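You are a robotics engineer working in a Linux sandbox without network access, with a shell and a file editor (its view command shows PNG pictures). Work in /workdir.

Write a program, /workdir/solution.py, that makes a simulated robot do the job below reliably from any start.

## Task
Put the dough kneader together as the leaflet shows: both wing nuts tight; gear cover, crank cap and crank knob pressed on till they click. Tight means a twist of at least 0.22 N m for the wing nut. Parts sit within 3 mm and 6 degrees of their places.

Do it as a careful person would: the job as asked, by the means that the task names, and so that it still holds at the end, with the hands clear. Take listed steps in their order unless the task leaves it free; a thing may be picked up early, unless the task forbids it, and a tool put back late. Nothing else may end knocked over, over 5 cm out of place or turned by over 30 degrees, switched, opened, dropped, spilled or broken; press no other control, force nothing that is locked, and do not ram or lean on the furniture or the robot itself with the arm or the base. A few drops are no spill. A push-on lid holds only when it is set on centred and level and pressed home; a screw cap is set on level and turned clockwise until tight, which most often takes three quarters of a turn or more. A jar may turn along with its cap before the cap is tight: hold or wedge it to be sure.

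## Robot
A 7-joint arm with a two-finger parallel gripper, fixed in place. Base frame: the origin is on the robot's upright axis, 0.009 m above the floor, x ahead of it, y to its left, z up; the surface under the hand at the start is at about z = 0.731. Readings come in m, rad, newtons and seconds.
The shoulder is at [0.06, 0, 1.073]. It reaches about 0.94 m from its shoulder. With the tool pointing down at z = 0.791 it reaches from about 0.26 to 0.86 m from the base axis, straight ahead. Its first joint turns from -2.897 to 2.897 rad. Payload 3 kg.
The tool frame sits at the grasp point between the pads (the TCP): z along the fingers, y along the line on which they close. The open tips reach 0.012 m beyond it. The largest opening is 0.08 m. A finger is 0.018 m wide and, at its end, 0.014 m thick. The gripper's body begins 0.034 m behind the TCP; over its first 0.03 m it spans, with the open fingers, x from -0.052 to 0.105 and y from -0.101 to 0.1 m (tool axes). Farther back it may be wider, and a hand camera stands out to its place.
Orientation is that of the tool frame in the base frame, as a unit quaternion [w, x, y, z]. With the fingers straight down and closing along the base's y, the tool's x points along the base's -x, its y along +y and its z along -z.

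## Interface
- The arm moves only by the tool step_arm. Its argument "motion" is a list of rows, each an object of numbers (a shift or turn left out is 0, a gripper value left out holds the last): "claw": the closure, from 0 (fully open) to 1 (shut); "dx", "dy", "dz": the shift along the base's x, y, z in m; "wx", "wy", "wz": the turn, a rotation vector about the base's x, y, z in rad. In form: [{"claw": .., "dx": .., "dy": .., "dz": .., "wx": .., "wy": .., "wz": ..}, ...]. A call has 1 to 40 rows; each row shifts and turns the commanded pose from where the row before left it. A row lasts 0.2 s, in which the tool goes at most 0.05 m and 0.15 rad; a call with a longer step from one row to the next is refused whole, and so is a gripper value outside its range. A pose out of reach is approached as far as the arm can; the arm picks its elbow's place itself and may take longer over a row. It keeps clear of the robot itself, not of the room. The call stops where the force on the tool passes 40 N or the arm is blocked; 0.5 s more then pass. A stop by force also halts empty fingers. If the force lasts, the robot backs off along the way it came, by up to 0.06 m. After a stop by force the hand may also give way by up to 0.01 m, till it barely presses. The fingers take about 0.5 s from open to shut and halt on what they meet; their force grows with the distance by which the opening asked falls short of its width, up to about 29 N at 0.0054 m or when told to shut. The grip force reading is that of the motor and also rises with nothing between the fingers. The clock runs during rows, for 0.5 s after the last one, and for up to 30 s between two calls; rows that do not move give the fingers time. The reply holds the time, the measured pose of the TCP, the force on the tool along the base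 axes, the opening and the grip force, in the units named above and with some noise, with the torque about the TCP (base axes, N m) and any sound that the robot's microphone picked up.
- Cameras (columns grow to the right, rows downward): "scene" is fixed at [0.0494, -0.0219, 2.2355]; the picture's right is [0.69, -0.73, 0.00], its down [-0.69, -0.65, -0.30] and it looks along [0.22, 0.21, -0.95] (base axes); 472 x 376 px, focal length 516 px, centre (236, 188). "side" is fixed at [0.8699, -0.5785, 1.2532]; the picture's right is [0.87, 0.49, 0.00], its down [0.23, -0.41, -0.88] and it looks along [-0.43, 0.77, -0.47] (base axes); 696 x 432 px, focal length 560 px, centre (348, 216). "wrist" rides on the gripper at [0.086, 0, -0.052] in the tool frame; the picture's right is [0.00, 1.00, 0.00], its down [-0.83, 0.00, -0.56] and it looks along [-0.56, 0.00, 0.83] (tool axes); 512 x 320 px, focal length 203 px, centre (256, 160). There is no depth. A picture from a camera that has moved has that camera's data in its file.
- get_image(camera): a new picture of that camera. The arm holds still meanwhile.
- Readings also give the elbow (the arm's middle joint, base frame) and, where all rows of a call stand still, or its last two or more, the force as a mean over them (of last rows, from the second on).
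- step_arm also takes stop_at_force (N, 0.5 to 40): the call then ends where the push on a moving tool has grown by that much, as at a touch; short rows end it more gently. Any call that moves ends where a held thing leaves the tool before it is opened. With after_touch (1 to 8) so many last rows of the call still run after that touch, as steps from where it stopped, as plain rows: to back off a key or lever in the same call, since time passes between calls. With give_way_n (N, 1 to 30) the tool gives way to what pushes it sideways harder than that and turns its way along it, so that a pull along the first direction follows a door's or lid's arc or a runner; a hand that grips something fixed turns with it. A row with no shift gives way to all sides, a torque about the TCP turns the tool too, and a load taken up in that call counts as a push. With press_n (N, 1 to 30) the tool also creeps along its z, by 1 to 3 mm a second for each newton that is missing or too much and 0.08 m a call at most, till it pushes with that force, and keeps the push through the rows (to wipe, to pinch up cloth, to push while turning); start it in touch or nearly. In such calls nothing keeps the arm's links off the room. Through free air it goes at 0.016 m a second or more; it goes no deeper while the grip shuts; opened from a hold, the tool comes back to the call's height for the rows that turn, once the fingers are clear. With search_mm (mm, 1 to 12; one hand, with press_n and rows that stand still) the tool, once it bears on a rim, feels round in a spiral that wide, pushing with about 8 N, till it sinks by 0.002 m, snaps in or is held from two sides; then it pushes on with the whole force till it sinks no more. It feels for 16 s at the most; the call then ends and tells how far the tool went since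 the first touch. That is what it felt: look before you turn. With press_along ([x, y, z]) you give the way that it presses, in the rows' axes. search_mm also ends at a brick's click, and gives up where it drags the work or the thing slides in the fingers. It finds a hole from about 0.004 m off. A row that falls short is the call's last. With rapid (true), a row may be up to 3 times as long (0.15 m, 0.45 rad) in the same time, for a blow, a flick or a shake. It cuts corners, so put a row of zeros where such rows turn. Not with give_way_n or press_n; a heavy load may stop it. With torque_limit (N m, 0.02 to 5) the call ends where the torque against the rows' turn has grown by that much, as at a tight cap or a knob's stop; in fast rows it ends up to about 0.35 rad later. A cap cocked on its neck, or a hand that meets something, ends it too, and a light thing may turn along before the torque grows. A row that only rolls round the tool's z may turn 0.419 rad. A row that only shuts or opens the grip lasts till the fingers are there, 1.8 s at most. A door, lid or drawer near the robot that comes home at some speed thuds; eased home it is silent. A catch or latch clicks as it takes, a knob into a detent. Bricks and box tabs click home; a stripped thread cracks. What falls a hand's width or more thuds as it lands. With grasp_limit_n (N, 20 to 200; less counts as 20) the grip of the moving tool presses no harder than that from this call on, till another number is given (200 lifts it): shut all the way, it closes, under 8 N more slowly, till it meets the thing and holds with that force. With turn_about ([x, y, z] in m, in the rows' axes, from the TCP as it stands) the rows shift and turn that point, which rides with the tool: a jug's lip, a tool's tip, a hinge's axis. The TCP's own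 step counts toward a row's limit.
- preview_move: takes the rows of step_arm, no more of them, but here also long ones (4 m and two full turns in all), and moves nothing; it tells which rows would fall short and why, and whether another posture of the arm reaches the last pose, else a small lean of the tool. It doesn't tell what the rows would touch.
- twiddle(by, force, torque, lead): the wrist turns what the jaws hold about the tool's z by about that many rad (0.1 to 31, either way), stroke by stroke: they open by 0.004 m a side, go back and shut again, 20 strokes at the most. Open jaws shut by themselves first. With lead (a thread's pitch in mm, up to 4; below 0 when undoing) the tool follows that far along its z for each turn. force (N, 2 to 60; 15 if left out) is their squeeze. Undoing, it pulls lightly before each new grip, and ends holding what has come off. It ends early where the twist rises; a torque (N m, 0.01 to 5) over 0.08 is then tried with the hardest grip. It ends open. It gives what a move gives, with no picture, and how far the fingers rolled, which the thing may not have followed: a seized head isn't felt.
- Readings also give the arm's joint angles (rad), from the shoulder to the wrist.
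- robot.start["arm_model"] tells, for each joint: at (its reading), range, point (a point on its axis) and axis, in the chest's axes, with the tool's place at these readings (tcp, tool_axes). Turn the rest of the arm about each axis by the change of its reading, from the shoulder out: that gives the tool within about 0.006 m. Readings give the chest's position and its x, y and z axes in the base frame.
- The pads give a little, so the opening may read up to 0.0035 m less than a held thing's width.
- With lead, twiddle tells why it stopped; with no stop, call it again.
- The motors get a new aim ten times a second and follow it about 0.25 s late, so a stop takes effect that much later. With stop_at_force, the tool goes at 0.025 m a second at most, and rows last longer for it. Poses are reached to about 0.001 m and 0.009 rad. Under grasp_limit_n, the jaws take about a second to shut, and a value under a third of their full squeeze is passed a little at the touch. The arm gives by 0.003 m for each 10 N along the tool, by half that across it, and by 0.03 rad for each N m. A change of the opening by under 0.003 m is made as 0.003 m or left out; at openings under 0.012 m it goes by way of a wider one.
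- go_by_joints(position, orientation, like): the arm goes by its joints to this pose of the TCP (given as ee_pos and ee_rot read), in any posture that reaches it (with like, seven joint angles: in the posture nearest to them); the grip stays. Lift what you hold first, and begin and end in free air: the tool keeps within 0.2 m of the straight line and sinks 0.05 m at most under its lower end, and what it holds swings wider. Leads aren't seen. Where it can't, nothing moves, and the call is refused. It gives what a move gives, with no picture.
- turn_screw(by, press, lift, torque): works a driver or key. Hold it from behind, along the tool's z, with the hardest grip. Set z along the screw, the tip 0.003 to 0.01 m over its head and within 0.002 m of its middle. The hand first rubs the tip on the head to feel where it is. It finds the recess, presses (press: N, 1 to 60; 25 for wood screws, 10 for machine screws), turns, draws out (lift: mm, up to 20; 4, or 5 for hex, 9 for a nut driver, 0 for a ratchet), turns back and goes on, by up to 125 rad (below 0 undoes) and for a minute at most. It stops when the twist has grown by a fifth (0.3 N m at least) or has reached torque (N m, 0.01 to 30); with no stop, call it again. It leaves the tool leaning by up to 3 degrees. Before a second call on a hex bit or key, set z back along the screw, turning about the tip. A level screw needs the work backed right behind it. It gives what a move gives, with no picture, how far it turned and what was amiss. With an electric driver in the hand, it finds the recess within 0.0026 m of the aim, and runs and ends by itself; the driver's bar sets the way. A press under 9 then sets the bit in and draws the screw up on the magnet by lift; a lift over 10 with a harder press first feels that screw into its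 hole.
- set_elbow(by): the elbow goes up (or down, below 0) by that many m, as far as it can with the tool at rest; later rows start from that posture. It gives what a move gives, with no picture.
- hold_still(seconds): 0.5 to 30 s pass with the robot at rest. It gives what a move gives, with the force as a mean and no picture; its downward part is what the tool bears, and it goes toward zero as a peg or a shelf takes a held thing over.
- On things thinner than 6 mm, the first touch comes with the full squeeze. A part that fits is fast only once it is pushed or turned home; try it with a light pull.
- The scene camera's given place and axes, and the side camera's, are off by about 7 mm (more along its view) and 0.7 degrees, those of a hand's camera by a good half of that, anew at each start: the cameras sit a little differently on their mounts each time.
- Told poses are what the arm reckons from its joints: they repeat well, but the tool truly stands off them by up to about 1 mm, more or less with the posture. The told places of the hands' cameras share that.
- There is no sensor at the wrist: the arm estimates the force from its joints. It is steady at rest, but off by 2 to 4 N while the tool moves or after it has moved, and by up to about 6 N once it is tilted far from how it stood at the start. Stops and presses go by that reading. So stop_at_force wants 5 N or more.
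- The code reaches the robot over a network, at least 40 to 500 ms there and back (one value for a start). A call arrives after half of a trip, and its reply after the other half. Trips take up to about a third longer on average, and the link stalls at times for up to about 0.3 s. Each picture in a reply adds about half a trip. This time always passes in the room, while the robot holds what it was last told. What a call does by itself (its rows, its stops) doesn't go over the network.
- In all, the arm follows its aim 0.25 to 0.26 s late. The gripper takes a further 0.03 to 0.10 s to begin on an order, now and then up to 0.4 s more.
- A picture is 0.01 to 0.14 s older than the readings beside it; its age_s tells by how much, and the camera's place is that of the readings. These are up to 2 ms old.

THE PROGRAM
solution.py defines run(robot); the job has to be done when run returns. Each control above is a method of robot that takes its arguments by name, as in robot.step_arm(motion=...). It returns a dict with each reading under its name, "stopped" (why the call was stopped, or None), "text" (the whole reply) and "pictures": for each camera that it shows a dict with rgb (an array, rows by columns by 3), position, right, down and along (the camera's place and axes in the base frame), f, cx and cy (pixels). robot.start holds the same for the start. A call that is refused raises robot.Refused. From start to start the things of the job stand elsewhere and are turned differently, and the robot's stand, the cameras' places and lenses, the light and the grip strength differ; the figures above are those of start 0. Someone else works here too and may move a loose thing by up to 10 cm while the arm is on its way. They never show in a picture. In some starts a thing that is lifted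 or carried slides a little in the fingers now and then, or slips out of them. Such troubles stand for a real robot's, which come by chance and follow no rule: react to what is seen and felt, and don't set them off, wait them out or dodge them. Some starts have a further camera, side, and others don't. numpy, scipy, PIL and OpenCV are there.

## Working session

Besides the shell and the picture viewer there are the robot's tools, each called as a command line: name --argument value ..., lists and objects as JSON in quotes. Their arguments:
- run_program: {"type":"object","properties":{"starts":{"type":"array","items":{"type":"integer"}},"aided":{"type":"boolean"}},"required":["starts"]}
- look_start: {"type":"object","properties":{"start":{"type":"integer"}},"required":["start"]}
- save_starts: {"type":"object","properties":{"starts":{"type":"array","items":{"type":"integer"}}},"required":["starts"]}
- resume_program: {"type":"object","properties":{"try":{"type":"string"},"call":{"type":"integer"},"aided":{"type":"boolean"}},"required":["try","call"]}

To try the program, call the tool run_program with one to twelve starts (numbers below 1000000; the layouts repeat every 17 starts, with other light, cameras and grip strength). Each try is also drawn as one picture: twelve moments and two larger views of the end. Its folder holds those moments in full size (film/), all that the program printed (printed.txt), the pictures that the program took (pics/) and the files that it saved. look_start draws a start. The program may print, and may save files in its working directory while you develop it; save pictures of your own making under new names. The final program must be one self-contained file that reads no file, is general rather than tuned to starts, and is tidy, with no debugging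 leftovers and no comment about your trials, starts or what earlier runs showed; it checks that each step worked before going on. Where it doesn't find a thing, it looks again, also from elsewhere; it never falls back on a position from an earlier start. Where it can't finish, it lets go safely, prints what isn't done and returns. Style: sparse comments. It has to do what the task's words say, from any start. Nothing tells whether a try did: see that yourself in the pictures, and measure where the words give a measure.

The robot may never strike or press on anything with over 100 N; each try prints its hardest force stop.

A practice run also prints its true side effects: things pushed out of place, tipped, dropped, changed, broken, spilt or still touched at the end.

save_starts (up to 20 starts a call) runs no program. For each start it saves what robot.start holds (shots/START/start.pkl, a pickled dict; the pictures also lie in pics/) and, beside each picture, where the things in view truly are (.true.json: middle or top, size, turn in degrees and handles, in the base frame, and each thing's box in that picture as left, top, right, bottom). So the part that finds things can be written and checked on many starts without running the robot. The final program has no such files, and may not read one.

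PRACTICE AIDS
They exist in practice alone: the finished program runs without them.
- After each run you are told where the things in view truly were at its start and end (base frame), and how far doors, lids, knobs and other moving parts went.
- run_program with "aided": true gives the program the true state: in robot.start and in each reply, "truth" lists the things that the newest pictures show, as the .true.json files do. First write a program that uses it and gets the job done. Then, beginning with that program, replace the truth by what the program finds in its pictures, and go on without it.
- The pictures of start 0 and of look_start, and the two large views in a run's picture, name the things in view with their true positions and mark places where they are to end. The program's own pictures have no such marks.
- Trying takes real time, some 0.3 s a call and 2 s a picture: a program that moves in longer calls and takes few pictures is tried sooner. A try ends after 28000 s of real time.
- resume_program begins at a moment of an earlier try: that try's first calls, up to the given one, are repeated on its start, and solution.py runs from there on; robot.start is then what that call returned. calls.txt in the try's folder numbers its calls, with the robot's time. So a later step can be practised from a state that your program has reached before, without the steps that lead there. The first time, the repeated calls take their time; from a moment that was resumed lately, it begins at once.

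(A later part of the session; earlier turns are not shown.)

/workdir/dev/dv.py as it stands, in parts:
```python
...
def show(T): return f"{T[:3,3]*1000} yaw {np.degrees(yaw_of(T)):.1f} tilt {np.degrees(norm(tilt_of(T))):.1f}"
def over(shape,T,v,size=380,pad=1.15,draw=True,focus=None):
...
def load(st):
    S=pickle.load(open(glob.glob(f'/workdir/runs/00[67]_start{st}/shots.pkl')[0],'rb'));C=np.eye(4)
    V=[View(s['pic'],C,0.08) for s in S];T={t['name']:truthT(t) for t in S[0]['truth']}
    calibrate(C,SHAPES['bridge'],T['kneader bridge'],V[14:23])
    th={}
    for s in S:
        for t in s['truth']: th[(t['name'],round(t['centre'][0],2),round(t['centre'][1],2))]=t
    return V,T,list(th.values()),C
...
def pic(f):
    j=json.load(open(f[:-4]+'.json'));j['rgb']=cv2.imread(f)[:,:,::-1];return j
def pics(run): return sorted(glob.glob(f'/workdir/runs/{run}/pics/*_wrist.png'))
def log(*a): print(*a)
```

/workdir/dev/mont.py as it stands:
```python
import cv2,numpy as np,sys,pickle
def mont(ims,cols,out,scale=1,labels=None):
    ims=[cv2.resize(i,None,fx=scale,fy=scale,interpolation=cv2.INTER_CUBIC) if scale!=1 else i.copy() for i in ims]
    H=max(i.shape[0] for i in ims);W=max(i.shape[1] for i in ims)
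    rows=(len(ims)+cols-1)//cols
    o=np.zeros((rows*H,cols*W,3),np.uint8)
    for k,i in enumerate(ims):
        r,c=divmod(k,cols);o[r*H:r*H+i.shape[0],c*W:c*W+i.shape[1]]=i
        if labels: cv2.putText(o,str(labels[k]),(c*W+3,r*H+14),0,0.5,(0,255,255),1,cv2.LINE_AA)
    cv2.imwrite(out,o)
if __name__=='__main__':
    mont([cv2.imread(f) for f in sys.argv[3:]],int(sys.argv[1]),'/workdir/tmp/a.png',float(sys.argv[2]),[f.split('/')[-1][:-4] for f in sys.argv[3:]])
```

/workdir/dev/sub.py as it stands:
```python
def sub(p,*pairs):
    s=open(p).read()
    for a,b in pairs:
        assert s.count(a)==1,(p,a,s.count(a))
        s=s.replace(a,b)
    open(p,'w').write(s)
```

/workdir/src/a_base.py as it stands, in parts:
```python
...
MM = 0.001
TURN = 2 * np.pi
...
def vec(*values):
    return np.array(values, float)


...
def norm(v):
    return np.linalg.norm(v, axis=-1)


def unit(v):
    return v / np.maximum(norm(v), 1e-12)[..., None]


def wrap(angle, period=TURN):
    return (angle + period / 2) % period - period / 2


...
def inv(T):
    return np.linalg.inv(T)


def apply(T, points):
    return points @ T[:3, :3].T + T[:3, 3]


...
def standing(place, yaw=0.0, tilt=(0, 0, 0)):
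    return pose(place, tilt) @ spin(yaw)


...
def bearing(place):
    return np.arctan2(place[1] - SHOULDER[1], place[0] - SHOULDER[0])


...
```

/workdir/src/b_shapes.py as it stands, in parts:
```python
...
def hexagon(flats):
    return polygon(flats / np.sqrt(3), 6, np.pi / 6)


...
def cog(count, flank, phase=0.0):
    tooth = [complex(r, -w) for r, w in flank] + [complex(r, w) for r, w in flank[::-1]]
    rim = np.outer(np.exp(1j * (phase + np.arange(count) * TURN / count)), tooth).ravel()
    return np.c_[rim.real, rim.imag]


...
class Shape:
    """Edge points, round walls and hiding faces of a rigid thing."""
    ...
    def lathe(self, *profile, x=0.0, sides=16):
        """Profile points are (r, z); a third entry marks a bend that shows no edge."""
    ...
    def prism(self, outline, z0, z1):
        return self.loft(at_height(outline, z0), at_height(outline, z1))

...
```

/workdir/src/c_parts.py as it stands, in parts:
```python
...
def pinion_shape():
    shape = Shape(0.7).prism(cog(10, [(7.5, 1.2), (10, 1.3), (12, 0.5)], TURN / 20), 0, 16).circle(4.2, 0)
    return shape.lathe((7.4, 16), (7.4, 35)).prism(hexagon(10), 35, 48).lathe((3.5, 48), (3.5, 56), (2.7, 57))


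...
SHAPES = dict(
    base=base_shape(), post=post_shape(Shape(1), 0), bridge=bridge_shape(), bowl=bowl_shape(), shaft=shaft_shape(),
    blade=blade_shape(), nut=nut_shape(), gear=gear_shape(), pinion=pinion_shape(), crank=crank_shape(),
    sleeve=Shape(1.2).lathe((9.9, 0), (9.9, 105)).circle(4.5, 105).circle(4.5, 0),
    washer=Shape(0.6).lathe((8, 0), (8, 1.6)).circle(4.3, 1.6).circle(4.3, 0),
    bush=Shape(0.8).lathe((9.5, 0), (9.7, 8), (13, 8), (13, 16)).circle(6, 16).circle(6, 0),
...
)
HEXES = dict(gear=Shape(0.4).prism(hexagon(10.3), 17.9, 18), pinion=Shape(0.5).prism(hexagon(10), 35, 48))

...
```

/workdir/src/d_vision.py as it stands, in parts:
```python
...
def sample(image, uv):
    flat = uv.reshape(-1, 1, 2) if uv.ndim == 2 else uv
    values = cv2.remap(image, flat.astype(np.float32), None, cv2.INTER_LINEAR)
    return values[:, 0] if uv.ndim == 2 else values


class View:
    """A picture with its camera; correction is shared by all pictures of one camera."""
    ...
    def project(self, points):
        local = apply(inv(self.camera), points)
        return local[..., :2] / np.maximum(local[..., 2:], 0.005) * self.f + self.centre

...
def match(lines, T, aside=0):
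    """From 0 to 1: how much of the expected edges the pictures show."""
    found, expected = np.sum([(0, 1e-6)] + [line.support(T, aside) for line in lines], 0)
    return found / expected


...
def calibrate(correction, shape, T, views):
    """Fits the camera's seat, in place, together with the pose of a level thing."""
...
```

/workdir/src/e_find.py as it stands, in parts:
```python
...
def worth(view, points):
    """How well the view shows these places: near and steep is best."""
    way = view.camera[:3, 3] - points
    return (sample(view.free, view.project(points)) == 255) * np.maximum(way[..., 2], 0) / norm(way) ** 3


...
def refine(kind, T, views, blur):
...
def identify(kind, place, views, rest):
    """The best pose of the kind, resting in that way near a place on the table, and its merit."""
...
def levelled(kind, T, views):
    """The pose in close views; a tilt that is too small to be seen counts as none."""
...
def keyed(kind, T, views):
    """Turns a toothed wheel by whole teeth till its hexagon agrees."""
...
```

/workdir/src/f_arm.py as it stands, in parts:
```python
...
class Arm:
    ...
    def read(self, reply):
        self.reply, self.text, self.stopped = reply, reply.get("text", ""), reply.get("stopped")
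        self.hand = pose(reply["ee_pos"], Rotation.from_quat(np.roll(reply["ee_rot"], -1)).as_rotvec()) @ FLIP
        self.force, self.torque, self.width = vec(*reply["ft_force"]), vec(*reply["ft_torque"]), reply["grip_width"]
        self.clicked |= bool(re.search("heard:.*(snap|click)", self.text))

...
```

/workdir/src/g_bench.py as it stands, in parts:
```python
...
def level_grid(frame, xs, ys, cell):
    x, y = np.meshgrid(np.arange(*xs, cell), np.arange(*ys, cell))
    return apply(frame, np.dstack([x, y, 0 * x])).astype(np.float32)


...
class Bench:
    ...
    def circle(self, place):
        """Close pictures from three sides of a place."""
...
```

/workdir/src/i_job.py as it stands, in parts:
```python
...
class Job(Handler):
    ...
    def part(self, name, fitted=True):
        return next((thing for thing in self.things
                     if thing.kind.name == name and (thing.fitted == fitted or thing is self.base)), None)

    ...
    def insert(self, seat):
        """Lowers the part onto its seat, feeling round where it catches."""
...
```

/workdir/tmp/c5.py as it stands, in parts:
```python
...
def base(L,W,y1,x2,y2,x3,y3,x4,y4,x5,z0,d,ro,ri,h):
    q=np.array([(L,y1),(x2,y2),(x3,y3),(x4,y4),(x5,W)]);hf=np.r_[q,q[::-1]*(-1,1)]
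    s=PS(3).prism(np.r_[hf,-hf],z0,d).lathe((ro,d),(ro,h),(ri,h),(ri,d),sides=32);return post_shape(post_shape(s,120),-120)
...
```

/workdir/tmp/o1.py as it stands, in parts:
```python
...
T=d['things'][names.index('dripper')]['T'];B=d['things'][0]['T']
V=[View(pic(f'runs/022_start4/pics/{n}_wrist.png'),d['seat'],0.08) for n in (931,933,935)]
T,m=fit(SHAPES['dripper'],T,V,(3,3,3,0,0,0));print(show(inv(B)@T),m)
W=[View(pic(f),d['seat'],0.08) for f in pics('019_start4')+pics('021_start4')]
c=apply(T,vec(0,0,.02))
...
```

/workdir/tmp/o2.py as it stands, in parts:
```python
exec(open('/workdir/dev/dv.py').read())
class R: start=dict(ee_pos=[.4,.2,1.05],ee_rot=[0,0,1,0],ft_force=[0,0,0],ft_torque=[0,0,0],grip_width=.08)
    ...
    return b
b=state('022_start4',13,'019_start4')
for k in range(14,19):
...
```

```bash
cd /workdir && echo "#### 13"; awk '/state survey/,/state gather/' runs/023_start13/log.txt | grep -v -E "True$|keyed|track" | cut -c1-170 | head -40; echo "#### 8";  awk '/state survey/,/FAILED/' runs/023_start8/log.txt | grep -v -E "True$|keyed|track" | cut -c1-250 | head -20;  grep ^pinion runs/023_start*/log.txt | cut -c10-100; echo "#### 7"; awk '/STEP 9/,/TROUBLE/' runs/023_start7/log.txt | cut -c1-130 | head -34
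```

```text
#### 13
== state survey call 59 pic 27 t 132.8 cpu 100 MB 192 03:00:27
  grasp cover 60.0 None False
  closeup cover [-0.04 -0.75  0.66] yaw -0.2 tilt [-0.  0.] 1.01
  grasp cover 60.0 None False
  grasp nut 44.2 [ -0.   0. -20.] yaw 90.0 tilt [ 0. -0.] cost 39.2 roll -1.20 lean 0 False
  closeup nut [-0.07 -0.24  1.38] yaw -0.1 tilt [ 0. -0.] 1.06
  grasp nut 6.5 [  0.   0. -20.] yaw -90.0 tilt [-0.  0.] cost 1.5 roll 1.94 lean 0 False
  grasp nut 44.0 [ -0.  -0. -20.] yaw 90.0 tilt [ 0. -0.] cost 39.0 roll -1.20 lean 0 False
  closed 0.0348 [-0.3 -1.2  0.6] [-0.08 -0.28  0.44] yaw 0.0 tilt [0.1 0. ]
  spot [-500. -116.    0.] yaw 63.6 tilt [0. 0.] 1.990223744821495
  grasp nut 60.0 None False
  closeup nut [ 0.29 -0.49  0.1 ] yaw 0.0 tilt [ 0.1 -0.3] 0.96
  rescan nut [157.82 -96.56   8.02] yaw -101.5 tilt [ 11.  -90.3] 0.98
  grasp nut 60.0 None False
  grasp pinion 60.0 None False
  closeup pinion [ 0.11 -0.05 -0.06] yaw -0.3 tilt [ 0. -0.] 1.12
  grasp pinion 51.3 [ 19.8  -0.  -24.8] yaw -150.0 tilt [  0. -45.] cost 46.3 roll 3.20 lean 45 False
  grasp pinion 60.0 None False
  blocked [-2.19  3.78 19.76] yaw 0.1 tilt [0.4 0.1] the forearm leant on something, up to 16 N | stopped in row 8: the arm was blocked (forearm on something outside); th
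TROUBLE something is in the way of the fingers the forearm leant on something, up to 10 N
  grasp pinion 60.0 None False
  closeup pinion [ 0.05 -0.24 -0.28] yaw -1.1 tilt [-0. -0.] 1.12
  grasp pinion 60.0 None False
== state gather call 103 pic 43 t 255.4 cpu 113 MB 192 03:02:31
#### 8
== state survey call 57 pic 27 t 122.0 cpu 72 MB 193 02:59:53
  closeup gear [ 0.24 -0.15 -0.06] yaw -0.3 tilt [ 0. -0.] 1.31
  grasp gear 9.7 [  5.24   0.   -20.48] yaw 165.0 tilt [ -0. -22.] cost 4.7 roll 3.13 lean 22 False
  closed 0.0203 [ 1.4 -1.   4.4] [-0.74  0.17  1.6 ] yaw -0.2 tilt [-0.   0.2]
  spot [100. 196.   0.] yaw -80.5 tilt [0. 0.] 1.5726642889226994
  closeup pinion [3.15 2.92 8.86] yaw -12.5 tilt [ 0.1 -3.6] 0.79
  rescan pinion [-155.77  333.19   32.09] yaw 162.5 tilt [-15.9   2.9] 0.79
  grasp pinion 11.5 [ 18.    -0.   -26.45] yaw -105.0 tilt [ -0. -40.] cost 6.5 roll 2.86 lean 26 False
  blocked [-4.39 -0.19 16.72] yaw -0.3 tilt [-0.5  0.3] stopped in row 11: the force on the tool changed by as much as was asked; the commanded pose now lies on the row's line, as far along as the tool got
TROUBLE something is in the way of the fingers 
  closeup pinion [-8.88  1.38  5.47] yaw -75.3 tilt [13.6 16.5] 0.70
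  rescan pinion [-192.5   343.7    30.21] yaw -162.7 tilt [-51.5  95.6] 0.73
  closeup pinion [ 8.66  0.88 -3.87] yaw -11.9 tilt [3.6 3.4] 0.68
  rescan pinion [-191.74  339.29   38.27] yaw -135.3 tilt [-50.9  90.6] 0.68
  searched pinion [('[-220.72   52.36    7.44] yaw 42.1 tilt [-0.  0.]', '1.99'), ('[-150.88  337.32    1.06] yaw 63.3 tilt [-0. -0.]', '0.89'), ('[368.25 399.     4.95] yaw 77.5 tilt [-0.  0.]', '0.77')]
  closeup pinion [  7.98   0.21 -13.3 ] yaw 12.1 tilt [0. 0.] 0.36
  rescan pinion [-213.25   61.84   16.06] yaw 88.1 tilt [101.8  -3.4] 0.56
  closeup pinion [-4.35 -2.04  2.1 ] yaw 1.4 tilt [-0. -0.] 0.55
  rescan pinion [-149.21  333.9    12.83] yaw 53.7 tilt [-10.3  -4.1] 0.69
  closeup pinion [-11.42   4.29   2.89] yaw 25.2 tilt [10.6 26.1] 0.70
start0/log.txt:pinion [-144.45  339.12    6.13] yaw 100.0 tilt [-0. -0.] 0.97
start1/log.txt:pinion [274.67  48.     8.07] yaw 75.1 tilt [ 0. -0.] 0.98
start11/log.txt:pinion [ 308.42 -157.78    7.59] yaw 94.2 tilt [ 0. -0.] 0.89
start12/log.txt:pinion [258.83  44.96   7.24] yaw 39.5 tilt [0. 0.] 1.05
start13/log.txt:pinion [275.29 219.7    0.43] yaw 31.4 tilt [-0.  0.] 0.93
start15/log.txt:pinion [-190.15  324.31   11.03] yaw 114.0 tilt [-0. -0.] 0.89
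start2/log.txt:pinion [327.49 232.04  -0.85] yaw 51.1 tilt [-0.  0.] 1.09
start3/log.txt:pinion [ 340.85 -188.09   -0.21] yaw 47.9 tilt [ 0. -0.] 1.04
start5/log.txt:pinion [332.11 -98.29   7.61] yaw 59.0 tilt [-0. -0.] 1.02
start6/log.txt:pinion [328.23  57.3    7.4 ] yaw 71.0 tilt [-0. -0.] 0.97
start7/log.txt:pinion [299.04 275.45  -0.01] yaw 131.5 tilt [-0. -0.] 1.10
start8/log.txt:pinion [-151.73  329.28   15.4 ] yaw 67.7 tilt [-14.5  -1.4] 0.94
#### 7
STEP 9 nut
  review base [ 0.41 -0.7  -0.2 ] yaw -0.1 tilt [0. 0.] 0.79
  review bridge [ -0.06   0.81 124.56] yaw 0.0 tilt [0. 0.]
  closeup nut [ 0.11 -0.1   0.25] yaw 0.0 tilt [0. 0.] 1.19
  grasp nut -1.2 [ -0.   0. -14.] yaw -180.0 tilt [0. 0.] cost 0.5 roll 0.38 lean 0 True
  closed 0.015 [ 1.  -0.1  0.5] [-0.08  0.28 -0.42] yaw 0.0 tilt [ 0.1 -0.1]
   track [ 0.2  -0.19 -0.33] yaw -0.3 tilt [ 0.4 -0.7] [0.69 0.69 0.7  0.32 0.69] 0.015
   track [ 0.58  0.15 -0.99] yaw -0.2 tilt [-0.4 -3.5] [0.61 0.63 0.66 0.31 0.62] 0.015
   track [ 0.55  0.04 -0.55] yaw -0.0 tilt [-0.3 -1.1] [0.59 0.6  0.61 0.39 0.6 ] 0.015
  settled [-0.17  0.08 10.88] yaw 0.1 tilt [ 0.4 -0.2] [0. 0. 0.]
  lower 0 [-0.27 -0.14  6.88] yaw 0.1 tilt [-0.3 -0.2] [0.8 1.3 2.8] 
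   track [ 0.45 -0.04 -0.36] yaw 0.0 tilt [-0.6 -0.5] [0.58 0.6  0.6  0.4  0.6 ] 0.015
  press 5 [-0.77  0.27  6.49] yaw 0.1 tilt [0.3 0.3] [0.7 1.3 3. ] 
   nut [ 0.03 -0.02  4.12] yaw 164.8 tilt [0. 0.] 0.21
TROUBLE the nut came off its post 
```

```bash
cd /workdir && for s in 1 5; do d=runs/023_start$s; python3 - $d <<'E'
import sys,re
c=open(sys.argv[1]+'/texts.txt').read().split('\n# ')
for k,x in enumerate(c):
    if 'left the tool' in x:
        for y in c[k-3:k+1]:
            print(' '.join(l.strip() for l in y.split('\n') if re.match(r'\d| t:|ee_pos|grip_w|grasp_f|heard|stopped|ft_force',l))[:220])
        print()
E
done; grep -B1 -A8 "closed 0.057" runs/023_start{1,5}/log.txt | awk '/cover/{p=1} p' | grep -E "cover|TROUBLE" | cut -c10-170 | head -20; python3 -c "
import pickle,glob
s=pickle.load(open(glob.glob('shots/*/start.pkl')[0],'rb'));print(s['arm_model'])"
```

```text
763 step_arm {'motion': 12, 'rapid': True} t: 1612.1 ee_pos: [0.6859, 0.0642, 0.8123] ft_force: [-1.8, -1.5, -0.1] grip_width: 0.072 grasp_force: 0.1
764 step_arm {'motion': 11, 'stop_at_force': 12} t: 1615.2 ee_pos: [0.6859, 0.0641, 0.7815] ft_force: [-1.4, -1.7, 1.2] grip_width: 0.072 grasp_force: 0.1
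765 step_arm {'motion': 1} t: 1617.0 ee_pos: [0.6859, 0.0643, 0.7815] ft_force: [-1.5, -1.1, 0.1] grip_width: 0.0576 grasp_force: 27.7
766 step_arm {'motion': 9} t: 1618.9 ee_pos: [0.6859, 0.0643, 0.8111] ft_force: [0.8, -1.2, -1.1] grip_width: 0.0 grasp_force: 21.7 stopped in row 7: the held thing left the tool; the commanded pose is now the measured o

723 step_arm {'motion': 12, 'rapid': True} t: 1427.1 ee_pos: [0.631, 0.394, 0.8088] ft_force: [0.1, -1.7, -2.8] grip_width: 0.0718 grasp_force: 0.2
724 step_arm {'motion': 11, 'stop_at_force': 12} t: 1430.0 ee_pos: [0.6312, 0.3944, 0.7783] ft_force: [1.6, -0.3, -1.4] grip_width: 0.0718 grasp_force: 0.1
725 step_arm {'motion': 1} t: 1431.6 ee_pos: [0.6312, 0.3944, 0.7783] ft_force: [1.7, -0.3, -1.4] grip_width: 0.0575 grasp_force: 32.9
726 step_arm {'motion': 9} t: 1433.9 ee_pos: [0.6309, 0.3947, 0.8326] ft_force: [-0.6, -0.9, -4.4] grip_width: 0.0 grasp_force: 23.2 stopped in row 9: the held thing left the tool; the commanded pose is now the measured 

812 step_arm {'motion': 1} t: 1607.3 ee_pos: [0.0845, 0.4493, 0.8345] ft_force: [-0.3, -2.3, -0.5] grip_width: 0.0169 grasp_force: 33.3
813 step_arm {'motion': 9} t: 1609.7 ee_pos: [0.0837, 0.4493, 0.8896] ft_force: [-0.2, 0.3, -3.1] grip_width: 0.0169 grasp_force: 32.7
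814 get_image {'camera': 'wrist'}
815 step_arm {'motion': 35, 'rapid': False} t: 1614.0 ee_pos: [0.202, 0.4631, 1.0438] ft_force: [-0.1, -1.6, -0.9] grip_width: 0.0 grasp_force: 25.0 heard: thud stopped in row 17: the held thing left the tool; the comman

start1/log.txt-  grasp cover -0.5 [ 10.  -0. -28.] yaw -180.0 tilt [ 0. -0.] cost 0.5 roll 2.00 lean 0 True
start1/log.txt-TROUBLE the part slipped out of the fingers stopped in row 7: the held thing left the tool; the commanded pose is now the measured one
start1/log.txt-  closeup cover [-0.59  0.37  7.73] yaw 0.1 tilt [-0.  0.] 1.05
start1/log.txt-  grasp cover -0.6 [ 10.   0. -28.] yaw -180.0 tilt [0. 0.] cost 0.5 roll 2.00 lean 0 True
start5/log.txt-  grasp cover -0.5 [ 10.   0. -28.] yaw -180.0 tilt [-0. -0.] cost 0.6 roll 1.99 lean 0 True
start5/log.txt-TROUBLE the part slipped out of the fingers stopped in row 9: the held thing left the tool; the commanded pose is now the measured one
start5/log.txt-  closeup cover [ 5.43 -3.63 -3.51] yaw 3.5 tilt [-6.1 -9.4] 0.22
start5/log.txt-  rescan cover [210.7  100.95   7.38] yaw 12.5 tilt [-0. -0.] 1.07
start5/log.txt-  grasp cover -0.5 [ 10.   0. -28.] yaw -180.0 tilt [-0.  0.] cost 0.7 roll 2.20 lean 0 True
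{'at': [0.44733, -0.77528, -0.2152, 2.71119, -0.16057, 1.19695, 0.34976], 'range': [[-2.86234, 2.86234], [-1.72788, 1.72788], [-2.86234, 2.86234], [0.10472, 3.03687], [-2.86234, 2.86234], [-0.57596, 3.12414], [-3.64774, 2.07694]], 'point': [[0.06, 0.0, 0.0], [0.06, 0.0, 0.0], [-0.1394, -0.0957, 0.2257], [-0.0799, -0.0867, 0.2821], [0.2883, 0.0343, 0.2183], [0.2883, 0.0343, 0.2183], [0.371, 0.0647, 0.1114]], 'axis': [[0.0, 0.0, 1.0], [-0.4326, 0.9016, 0.0], [-0.6311, -0.3028, 0.7142], [-0.2851, 0.9468, 0.1495], [0.8745, 0.3208, -0.3638], [-0.3442, 0.9389, 0.0006], [0.0012, 0.0011, -1.0]], 'slides': [False, False, False, False, False, False, False], 'tcp': [0.3712, 0.0648, 0.0114], 'tool_axes': [[-1.0, -0.0015, -0.0012], [-0.0015, 1.0, 0.0011], [0.0012, 0.0011, -1.0]]}
```

```bash
cd /workdir && cat > dev/calls.py <<'E'
import sys,re
c=open('/workdir/runs/'+sys.argv[1]+'/texts.txt').read()[2:].split('\n# ')
for y in c:
    if int(sys.argv[2])<=int(y.split()[0])<=int(sys.argv[3]):
        print(re.sub(r"[{}']|step_arm |motion': |ee_pos: |ft_force: |grip_width: ",'',' '.join(l.strip() for l in y.split('\n') if re.match(r'\d|ee_pos|grip_w|heard|stopped|ft_force|the |out of',l)))[:170])
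E
python3 dev/calls.py 023_start7 472 490; ls runs/023_start7/pics | grep png | sort -n | sed 's/_wrist.png//' | awk '$1>470&&$1<510' | tr '\n' ' '; python3 dev/calls.py 023_start11 721 734;  ls runs/023_start11/pics | grep png | sort -n | sed 's/_wrist.png//' | awk '$1>714&&$1<760' | tr '\n' ' '; head -3 runs/023_start11/calls.txt; tail -2 runs/023_start11/calls.txt
```

```text
472 8, stop_at_force: 12 [0.4029, -0.3258, 0.8923] [0.8, 1.1, -0.5] 0.015
473 4, stop_at_force: 12 [0.4032, -0.3257, 0.8924] [1.1, 1.2, -1.1] 0.015
474 get_image camera: wrist
475 4, stop_at_force: 12 [0.4035, -0.3254, 0.8932] [1.5, 1.1, -1.8] 0.015
476 4, stop_at_force: 12 [0.4031, -0.3257, 0.8928] [1.3, 1.5, -1.0] 0.015
477 5, stop_at_force: 7 [0.4031, -0.3256, 0.8888] [0.8, 1.3, 2.8] 0.015
478 get_image camera: wrist
479 6, press_n: 5, press_along: [0, 0, -1] [0.4033, -0.3257, 0.8888] [0.7, 1.3, 3.0] 0.015
480 28, press_n: 5 [0.4029, -0.3263, 0.8888] [-0.1, 0.0, 4.5] 0.015
481 2 [0.4029, -0.3263, 0.8886] [1.3, -0.5, -0.6] 0.05
482 11, rapid: True [0.4029, -0.3264, 0.8888] [0.8, 0.7, -0.7] 0.05
483 get_image camera: wrist
484 11, rapid: True [0.4035, -0.325, 0.924] [1.3, 0.3, -0.1] 0.0801
485 get_image camera: wrist
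486 14, rapid: True [0.403, -0.3246, 0.9241] [1.8, 0.4, 0.6] 0.0801
487 get_image camera: wrist
488 15, rapid: True [0.4035, -0.3243, 0.9242] [1.4, 0.7, 0.2] 0.0801
489 get_image camera: wrist
490 8, rapid: True [0.4038, -0.3243, 0.9283] [1.1, 0.5, -0.8] 0.0801
471 478 486 494 496 498 500 502 504 506 509 721 17, rapid: True [0.3582, 0.0823, 0.8945] [-2.0, 0.7, -0.6] 0.08
722 get_image camera: wrist
723 14, rapid: True [0.3566, 0.0819, 0.9047] [-2.4, 1.7, -1.5] 0.08
724 get_image camera: wrist
725 15, rapid: True [0.3561, 0.0818, 0.9043] [-4.3, 0.4, -0.3] 0.08
726 get_image camera: wrist
727 set_elbow by: 0.3 [0.3558, 0.0816, 0.9044] [-3.7, 0.5, -1.0] 0.08 out of reach, approached as far as the arm can: row 1
728 23, rapid: True [0.3278, 0.0719, 0.8219] [-1.8, 2.2, -2.6] 0.049
729 10, stop_at_force: 12 [0.3227, 0.0723, 0.7959] [-2.7, 2.1, -0.3] 0.049
730 1 [0.3227, 0.0723, 0.796] [-2.7, 2.0, -0.4] 0.0
731 1 [0.3227, 0.0723, 0.7959] [-2.6, 2.0, -0.3] 0.0492
732 4 [0.3277, 0.0716, 0.8221] [-2.3, 0.7, -3.3] 0.0492
733 20, rapid: True [0.4851, -0.0263, 0.9492] [-1.8, 1.5, -1.2] 0.08
734 get_image camera: wrist
715 717 719 724 726 729 733 738 740 742 744 746 748 753 755 757 1 2.3 s step_arm
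2 2.4 s get_image
3 4.7 s step_arm
773 1536.2 s get_image
774 1537.9 s set_elbow
```

```bash
cd /workdir && cat > dev/pm.py <<'E'
# montage by call number:  pm.py cols scale run:call ...
import sys,glob,re,cv2;sys.path.insert(0,'/workdir/dev')
from mont import mont
def picfile(run,call):
    n=[int(m) for m in re.findall(r'# (\d+) get_image',open(f'/workdir/runs/{run}/texts.txt').read())]
    fs=sorted(glob.glob(f'/workdir/runs/{run}/pics/*_wrist.png'),key=lambda f:int(f.split('/')[-1].split('_')[0]))
    fs=fs[len(fs)-len(n):];k=min(range(len(n)),key=lambda i:(n[i]<call)*1e4+abs(n[i]-call));return fs[k]
if __name__=='__main__':
    a=[x.split(':') for x in sys.argv[3:]]
    for k,x in enumerate(a):
        if len(x)==1: a[k]=[a[k-1][0],x[0]]
    mont([cv2.imread(picfile(r,int(c))) for r,c in a],int(sys.argv[1]),'/workdir/tmp/a.png',float(sys.argv[2]),[':'.join(x) for x in a])
E
sed -i "s|^def pics(run): return sorted(glob.glob(f'/workdir/runs/{run}/pics/\*_wrist.png'))|def pics(run): return sorted(glob.glob(f'/workdir/runs/{run}/pics/*_wrist.png'),key=lambda f:int(f.split('/')[-1].split('_')[0]))\nfrom pm import picfile|" dev/dv.py
cat >> dev/dv.py <<'E'
class R0: start=dict(ee_pos=[.4,.2,1.05],ee_rot=[0,0,1,0],ft_force=[0,0,0],ft_torque=[0,0,0],grip_width=.08)
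def state(run,tag,first=None):
    d=pickle.load(open(f'/workdir/runs/{run}/state_{tag}.pkl','rb'));b=Job(R0);b.arm.seat[:]=d['seat']
    vars(b).update(pickle.load(open(f'/workdir/runs/{first or run}/state_survey.pkl','rb'))['d']);vars(b).update(d['d'])
    for t,v in zip(b.things,d['things']): vars(t).update(v)
    return b
E
python3 dev/pm.py 3 0.85 023_start7:478 483 485 023_start11:722 726 740 023_start2:870 884 890
```

```text
(no output)
```

View /workdir/tmp/a.png

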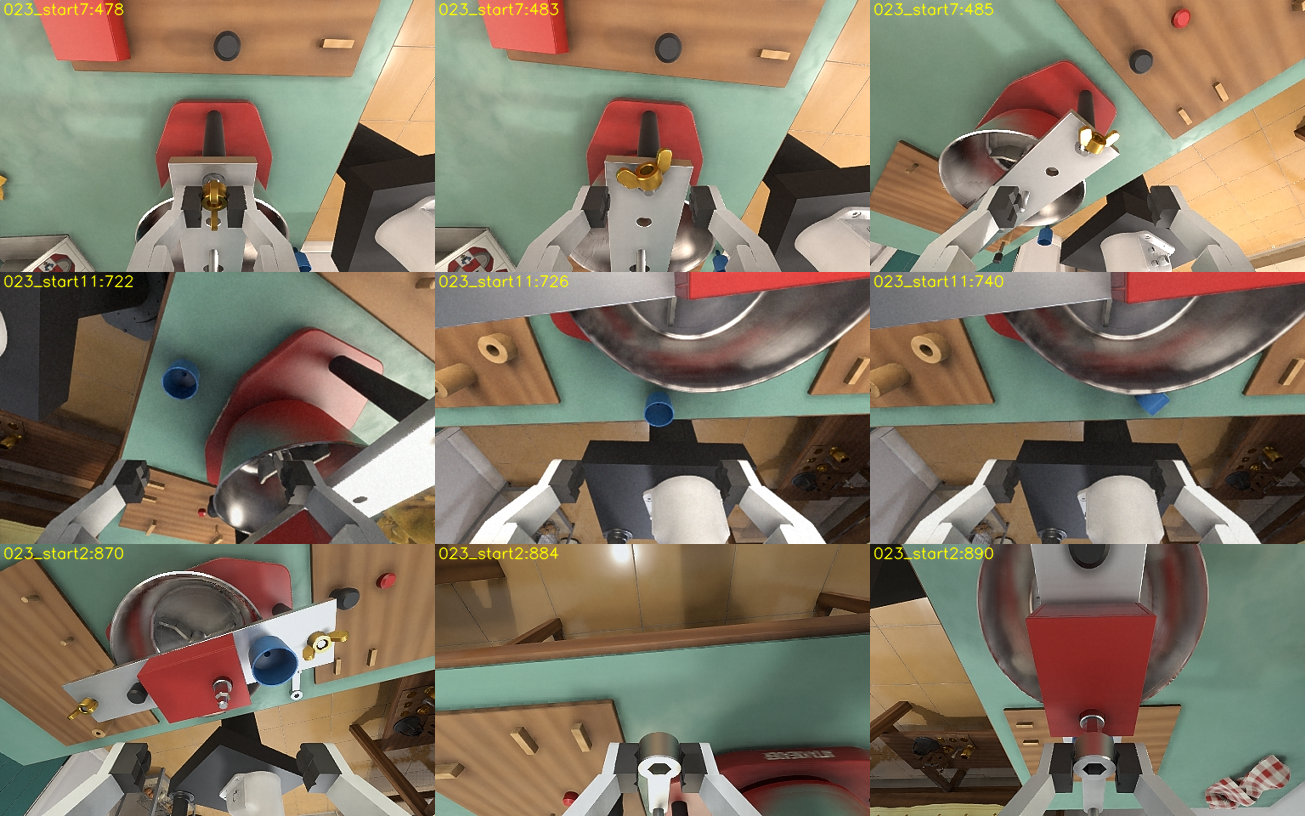

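```bash
cd /workdir && grep "review base" runs/023_start*/log.txt | python3 -c "
import sys,re
for l in sys.stdin:
    v=[float(x) for x in re.findall(r'-?\d+\.?\d*',l.split('base')[1])]
    if max(map(abs,v[:3]))>1.6 or abs(v[3])>0.8: print(l.strip()[9:100])"; grep -E "STEP|review base" runs/023_start11/log.txt | grep -B2 -E "yaw -?[1-9]" | cut -c1-80
cat > tmp/o3.py <<'E'
exec(open('/workdir/dev/dv.py').read())
ims=[]
for run in ('023_start5','023_start1'):
    b=state(run,11);n=pickle.load(open(f'runs/{run}/state_11.pkl','rb'))['n'];t=b.part('pinion',False)
    fs=pics(run);k=fs.index(picfile(run,n+1))
    V=[View(pic(f),b.arm.seat,0.08) for f in fs[k:k+3]]
    T,m=refine(t.kind,t.T,V,6);T=keyed(t.kind,levelled(t.kind,T,V),V);print(show(inv(b.base.T)@T),m)
    ims+=[over(t.kind.shape,T,v,320,draw=d) for v in V[:2] for d in (0,1)]
b=state('023_start5',12);n=pickle.load(open(f'runs/023_start5/state_12.pkl','rb'))['n'];fs=pics('023_start5');k=fs.index(picfile('023_start5',n+1));t=b.part('pinion')
V=[View(pic(f),b.arm.seat,0.08) for f in fs[k-3:k]]
ims+=[over(t.kind.shape,t.T,v,320,draw=d) for v in V[:2] for d in (0,1)]
mont(ims,4,'tmp/a.png')
E
python3 tmp/o3.py
```

```text
   keyed [  2.37  26.37  -9.63  14.37 -21.63] [0.58 0.58 0.56 0.58]
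[332.39 -96.39   7.81] yaw 168.5 tilt 0.0 1.2071273992342917
   keyed [  1.03  25.03 -10.97  13.03 -22.97] [0.56 0.57 0.56 0.56]
[274.36  47.72   7.74] yaw 74.7 tilt 0.0 1.1847797262090902
```

View /workdir/tmp/a.png

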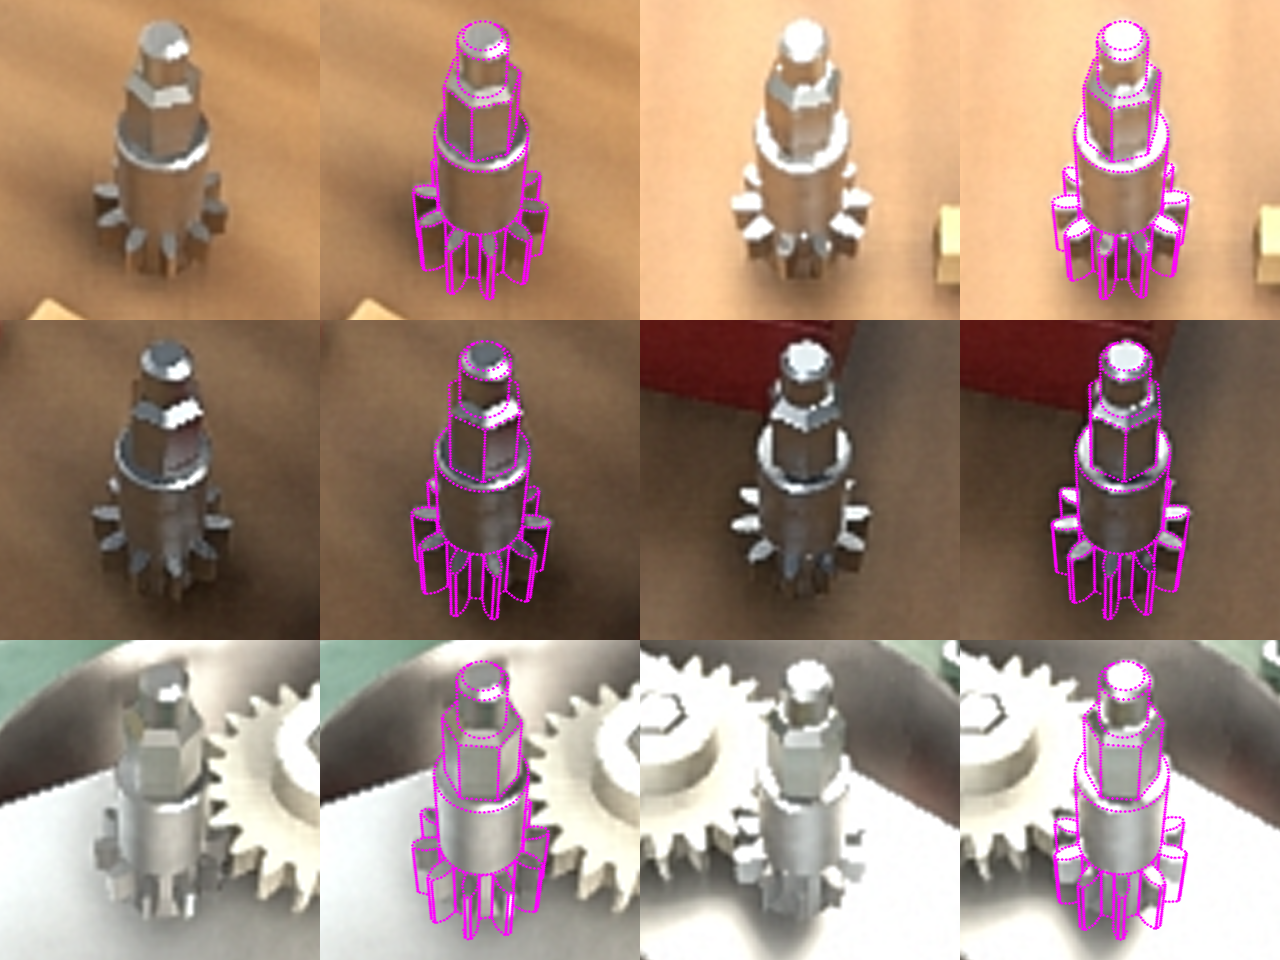

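```bash
cd /workdir && python3 - <<'E'
import sys;sys.path.insert(0,'dev')
from sub import sub
sub('src/c_parts.py',("""    shape = Shape(0.7).prism(cog(10, [(7.5, 1.2), (10, 1.3), (12, 0.5)], TURN / 20), 0, 16).circle(4.2, 0)
    return shape.lathe((7.4, 16), (7.4, 35)).prism(hexagon(10), 35, 48).lathe((3.5, 48), (3.5, 56), (2.7, 57))
""","""    shape = Shape(0.7).prism(cog(10, [(7.5, 1.2), (10, 1.3), (12, 0.5)], TURN / 20), 8, 16).circle(4.2, 0)
    shape.lathe((7.4, 0), (7.4, 8, 0)).lathe((7.4, 16, 0), (7.4, 35.4))
    return shape.prism(hexagon(10), 36, 47.2).lathe((3.5, 49), (3.5, 56), (2.7, 57))
"""),("prism(hexagon(10), 35, 48))","prism(hexagon(10), 36, 47.2))"))
E
cat > tmp/o3.py <<'E'
exec(open('/workdir/dev/dv.py').read())
ims=[]
for run,tag,name,skip in (('023_start5',11,'pinion',0),('023_start2',10,'gear',0),('023_start2',15,'crank',3)):
    b=state(run,tag);n=pickle.load(open(f'runs/{run}/state_{tag}.pkl','rb'))['n'];t=b.part(name,False)
    fs=pics(run);k=fs.index(picfile(run,n+1))+skip
    V=[View(pic(f),b.arm.seat,0.08) for f in fs[k:k+3]]
    T,m=refine(t.kind,t.T,V,6);T=levelled(t.kind,T,V);print(show(inv(b.base.T)@T),m)
    ims+=[over(t.kind.shape,T,v,320,draw=d) for v in V[:1+(name=='crank')] for d in (0,1)]
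b=state('021_start4',12,'019_start4');fs=pics('021_start4');V=[View(pic(f),b.arm.seat,0.08) for f in fs[-3:]]
t=b.part('cover',False);print([show(r) for r in t.kind.rests])
r=[identify(t.kind,apply(b.base.T,vec(.044,.135,0)),V,rest) for rest in t.kind.rests];print([m for _,m in r]);T=max([x for x in r if x[0][2,2]<-.9],key=second)[0]
ims+=[over(t.kind.shape,T,v,320,draw=d) for v in V[:2] for d in (0,1)]
mont(ims,4,'tmp/a.png')
E
python3 tmp/o3.py
```

```text
[332.38 -96.42   7.93] yaw 168.5 tilt 0.0 1.3385909755100536
[315.24 127.51   7.2 ] yaw -179.3 tilt 0.0 1.5127948172462609
[ 136.31 -174.43    0.24] yaw 85.5 tilt 0.0 0.8851965551027128
['[0. 0. 0.] yaw 0.0 tilt 0.0', '[ 0.   0.  28.9] yaw 0.0 tilt 90.0', '[ 0.   0.  31.5] yaw -180.0 tilt 0.0', '[ 0.   0.  28.9] yaw 0.0 tilt 90.0']
[np.float64(0.920134296119815), np.float64(0.43076443123908126), np.float64(0.9255947607071872), np.float64(0.4316988646866064)]
```

View /workdir/tmp/a.png

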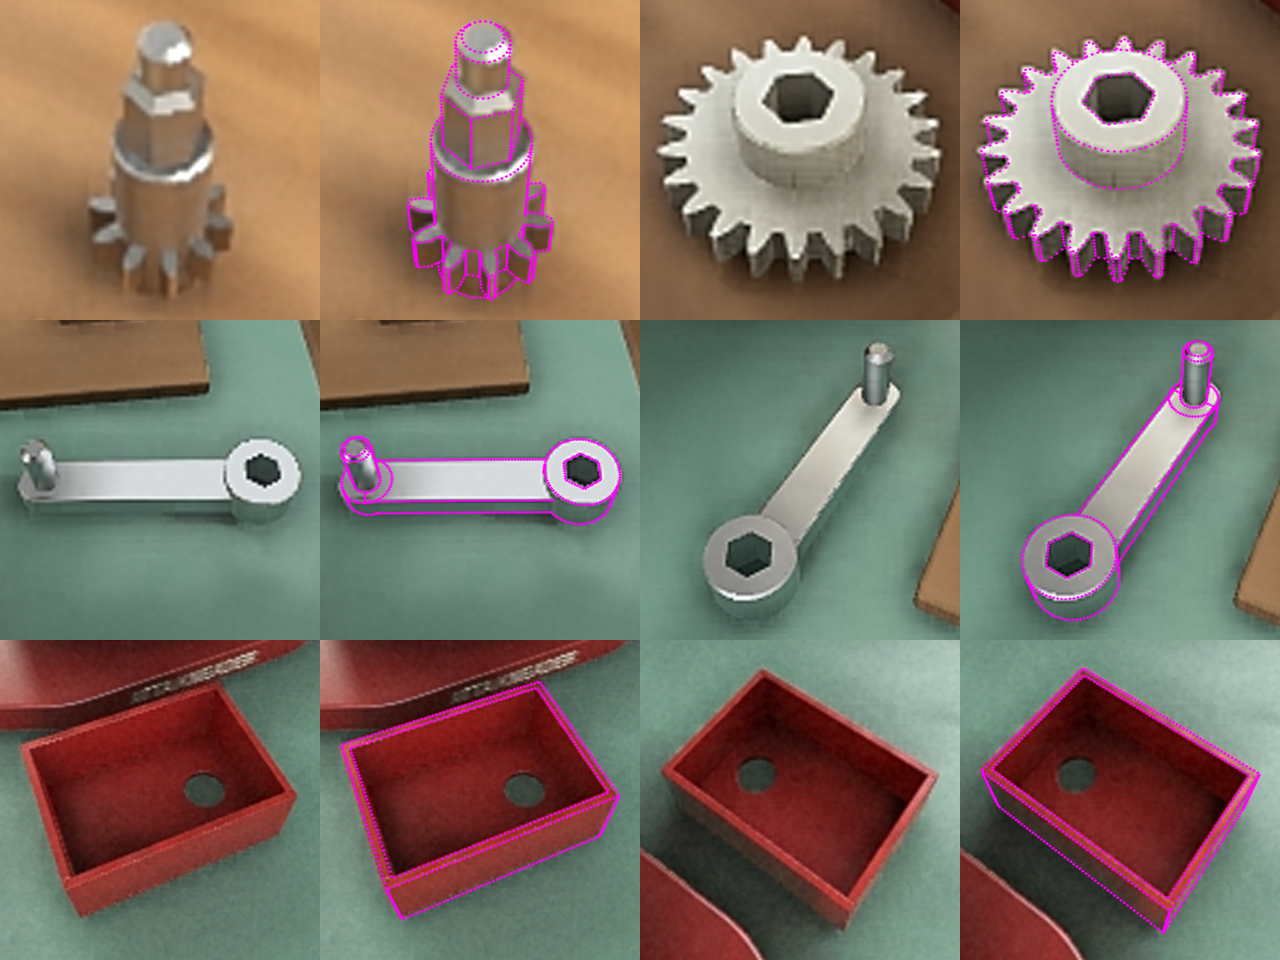

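```bash
cd /workdir && cat > tmp/o4.py <<'E'
exec(open('/workdir/dev/dv.py').read())
def landmarks(views):
    sift=cv2.SIFT_create(contrastThreshold=0.03);found=[];points=[]
    for view in views:
        keys,codes=sift.detectAndCompute(view.rgb,view.free)
        uv=np.array([k.pt for k in keys]);c=view.camera
        found.append((c[:3,3],unit(np.c_[(uv-view.centre)/view.f,np.ones(len(uv))]@c[:3,:3].T),unit(codes)))
    for i,(a,ra,ca) in enumerate(found):
        for b,rb,cb in found[:i]:
            if 0.08<norm(a-b)<0.35:
                like=ca@cb.T;j=like.argmax(1);n=np.cross(ra,rb[j])
                far=(np.cross(b-a,rb[j])*n).sum(1)/(n*n).sum(1)
                good=(like.max(1)>0.88)&(abs(unit(n)@(b-a))<0.003)&(far>0.05)&(far<0.8)&(like.argmax(0)[j]==np.arange(len(j)))
                points.append((a+ra*far[:,None])[good])
    return np.vstack(points)
ims=[]
for st in (0,6,8,15,12,3):
    run=f'023_start{st}';C=np.eye(4);V=[View(pic(f),C,0.08) for f in pics(run)];V=[v for v in V if v.rgb.shape[1]==512]
    if pics(run)[0].endswith('000_wrist.png'):V=V[1:]
    V=V[:18]
    l=open(f'runs/{run}/log.txt').readline();import re;v=[float(x) for x in re.findall(r'-?\d+\.?\d*',l)]
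    yaw=np.radians(v[3]);f=bearing(vec(*v[:3])/1000)-np.pi/2
    B=calibrate(C,SHAPES['base'],standing(vec(*v[:3])/1000,f+wrap(yaw-f,np.pi)),V)
    grid=level_grid(B,(-.66,.7),(-.28,.5),2.2*MM)
    W=np.array([worth(v,grid) for v in V])**2;im=(np.array([sample(v.rgb,v.project(grid)) for v in V])*W[...,None]).sum(0)/(W.sum(0)[...,None]+1e-6)
    im=im[:,:,::-1].astype(np.uint8).copy()
    t=time.time();P=apply(inv(B),landmarks(V));print(st,len(P),time.time()-t)
    P=P[P[:,2]>0.014]
    for p in P: cv2.circle(im,(int((p[0]+.66)/.0022),int((p[1]+.28)/.0022)),1,(255,0,255) if p[2]>.06 else (0,0,255) if p[2]>.03 else (255,255,0),-1)
    ims.append(im[::-1])
mont(ims,2,'tmp/a.png')
E
python3 tmp/o4.py
```

```text
0 402 0.5701656341552734
6 609 0.5444819927215576
8 432 0.6090567111968994
15 337 0.5001978874206543
12 464 0.5380606651306152
3 545 0.4887583255767822
```

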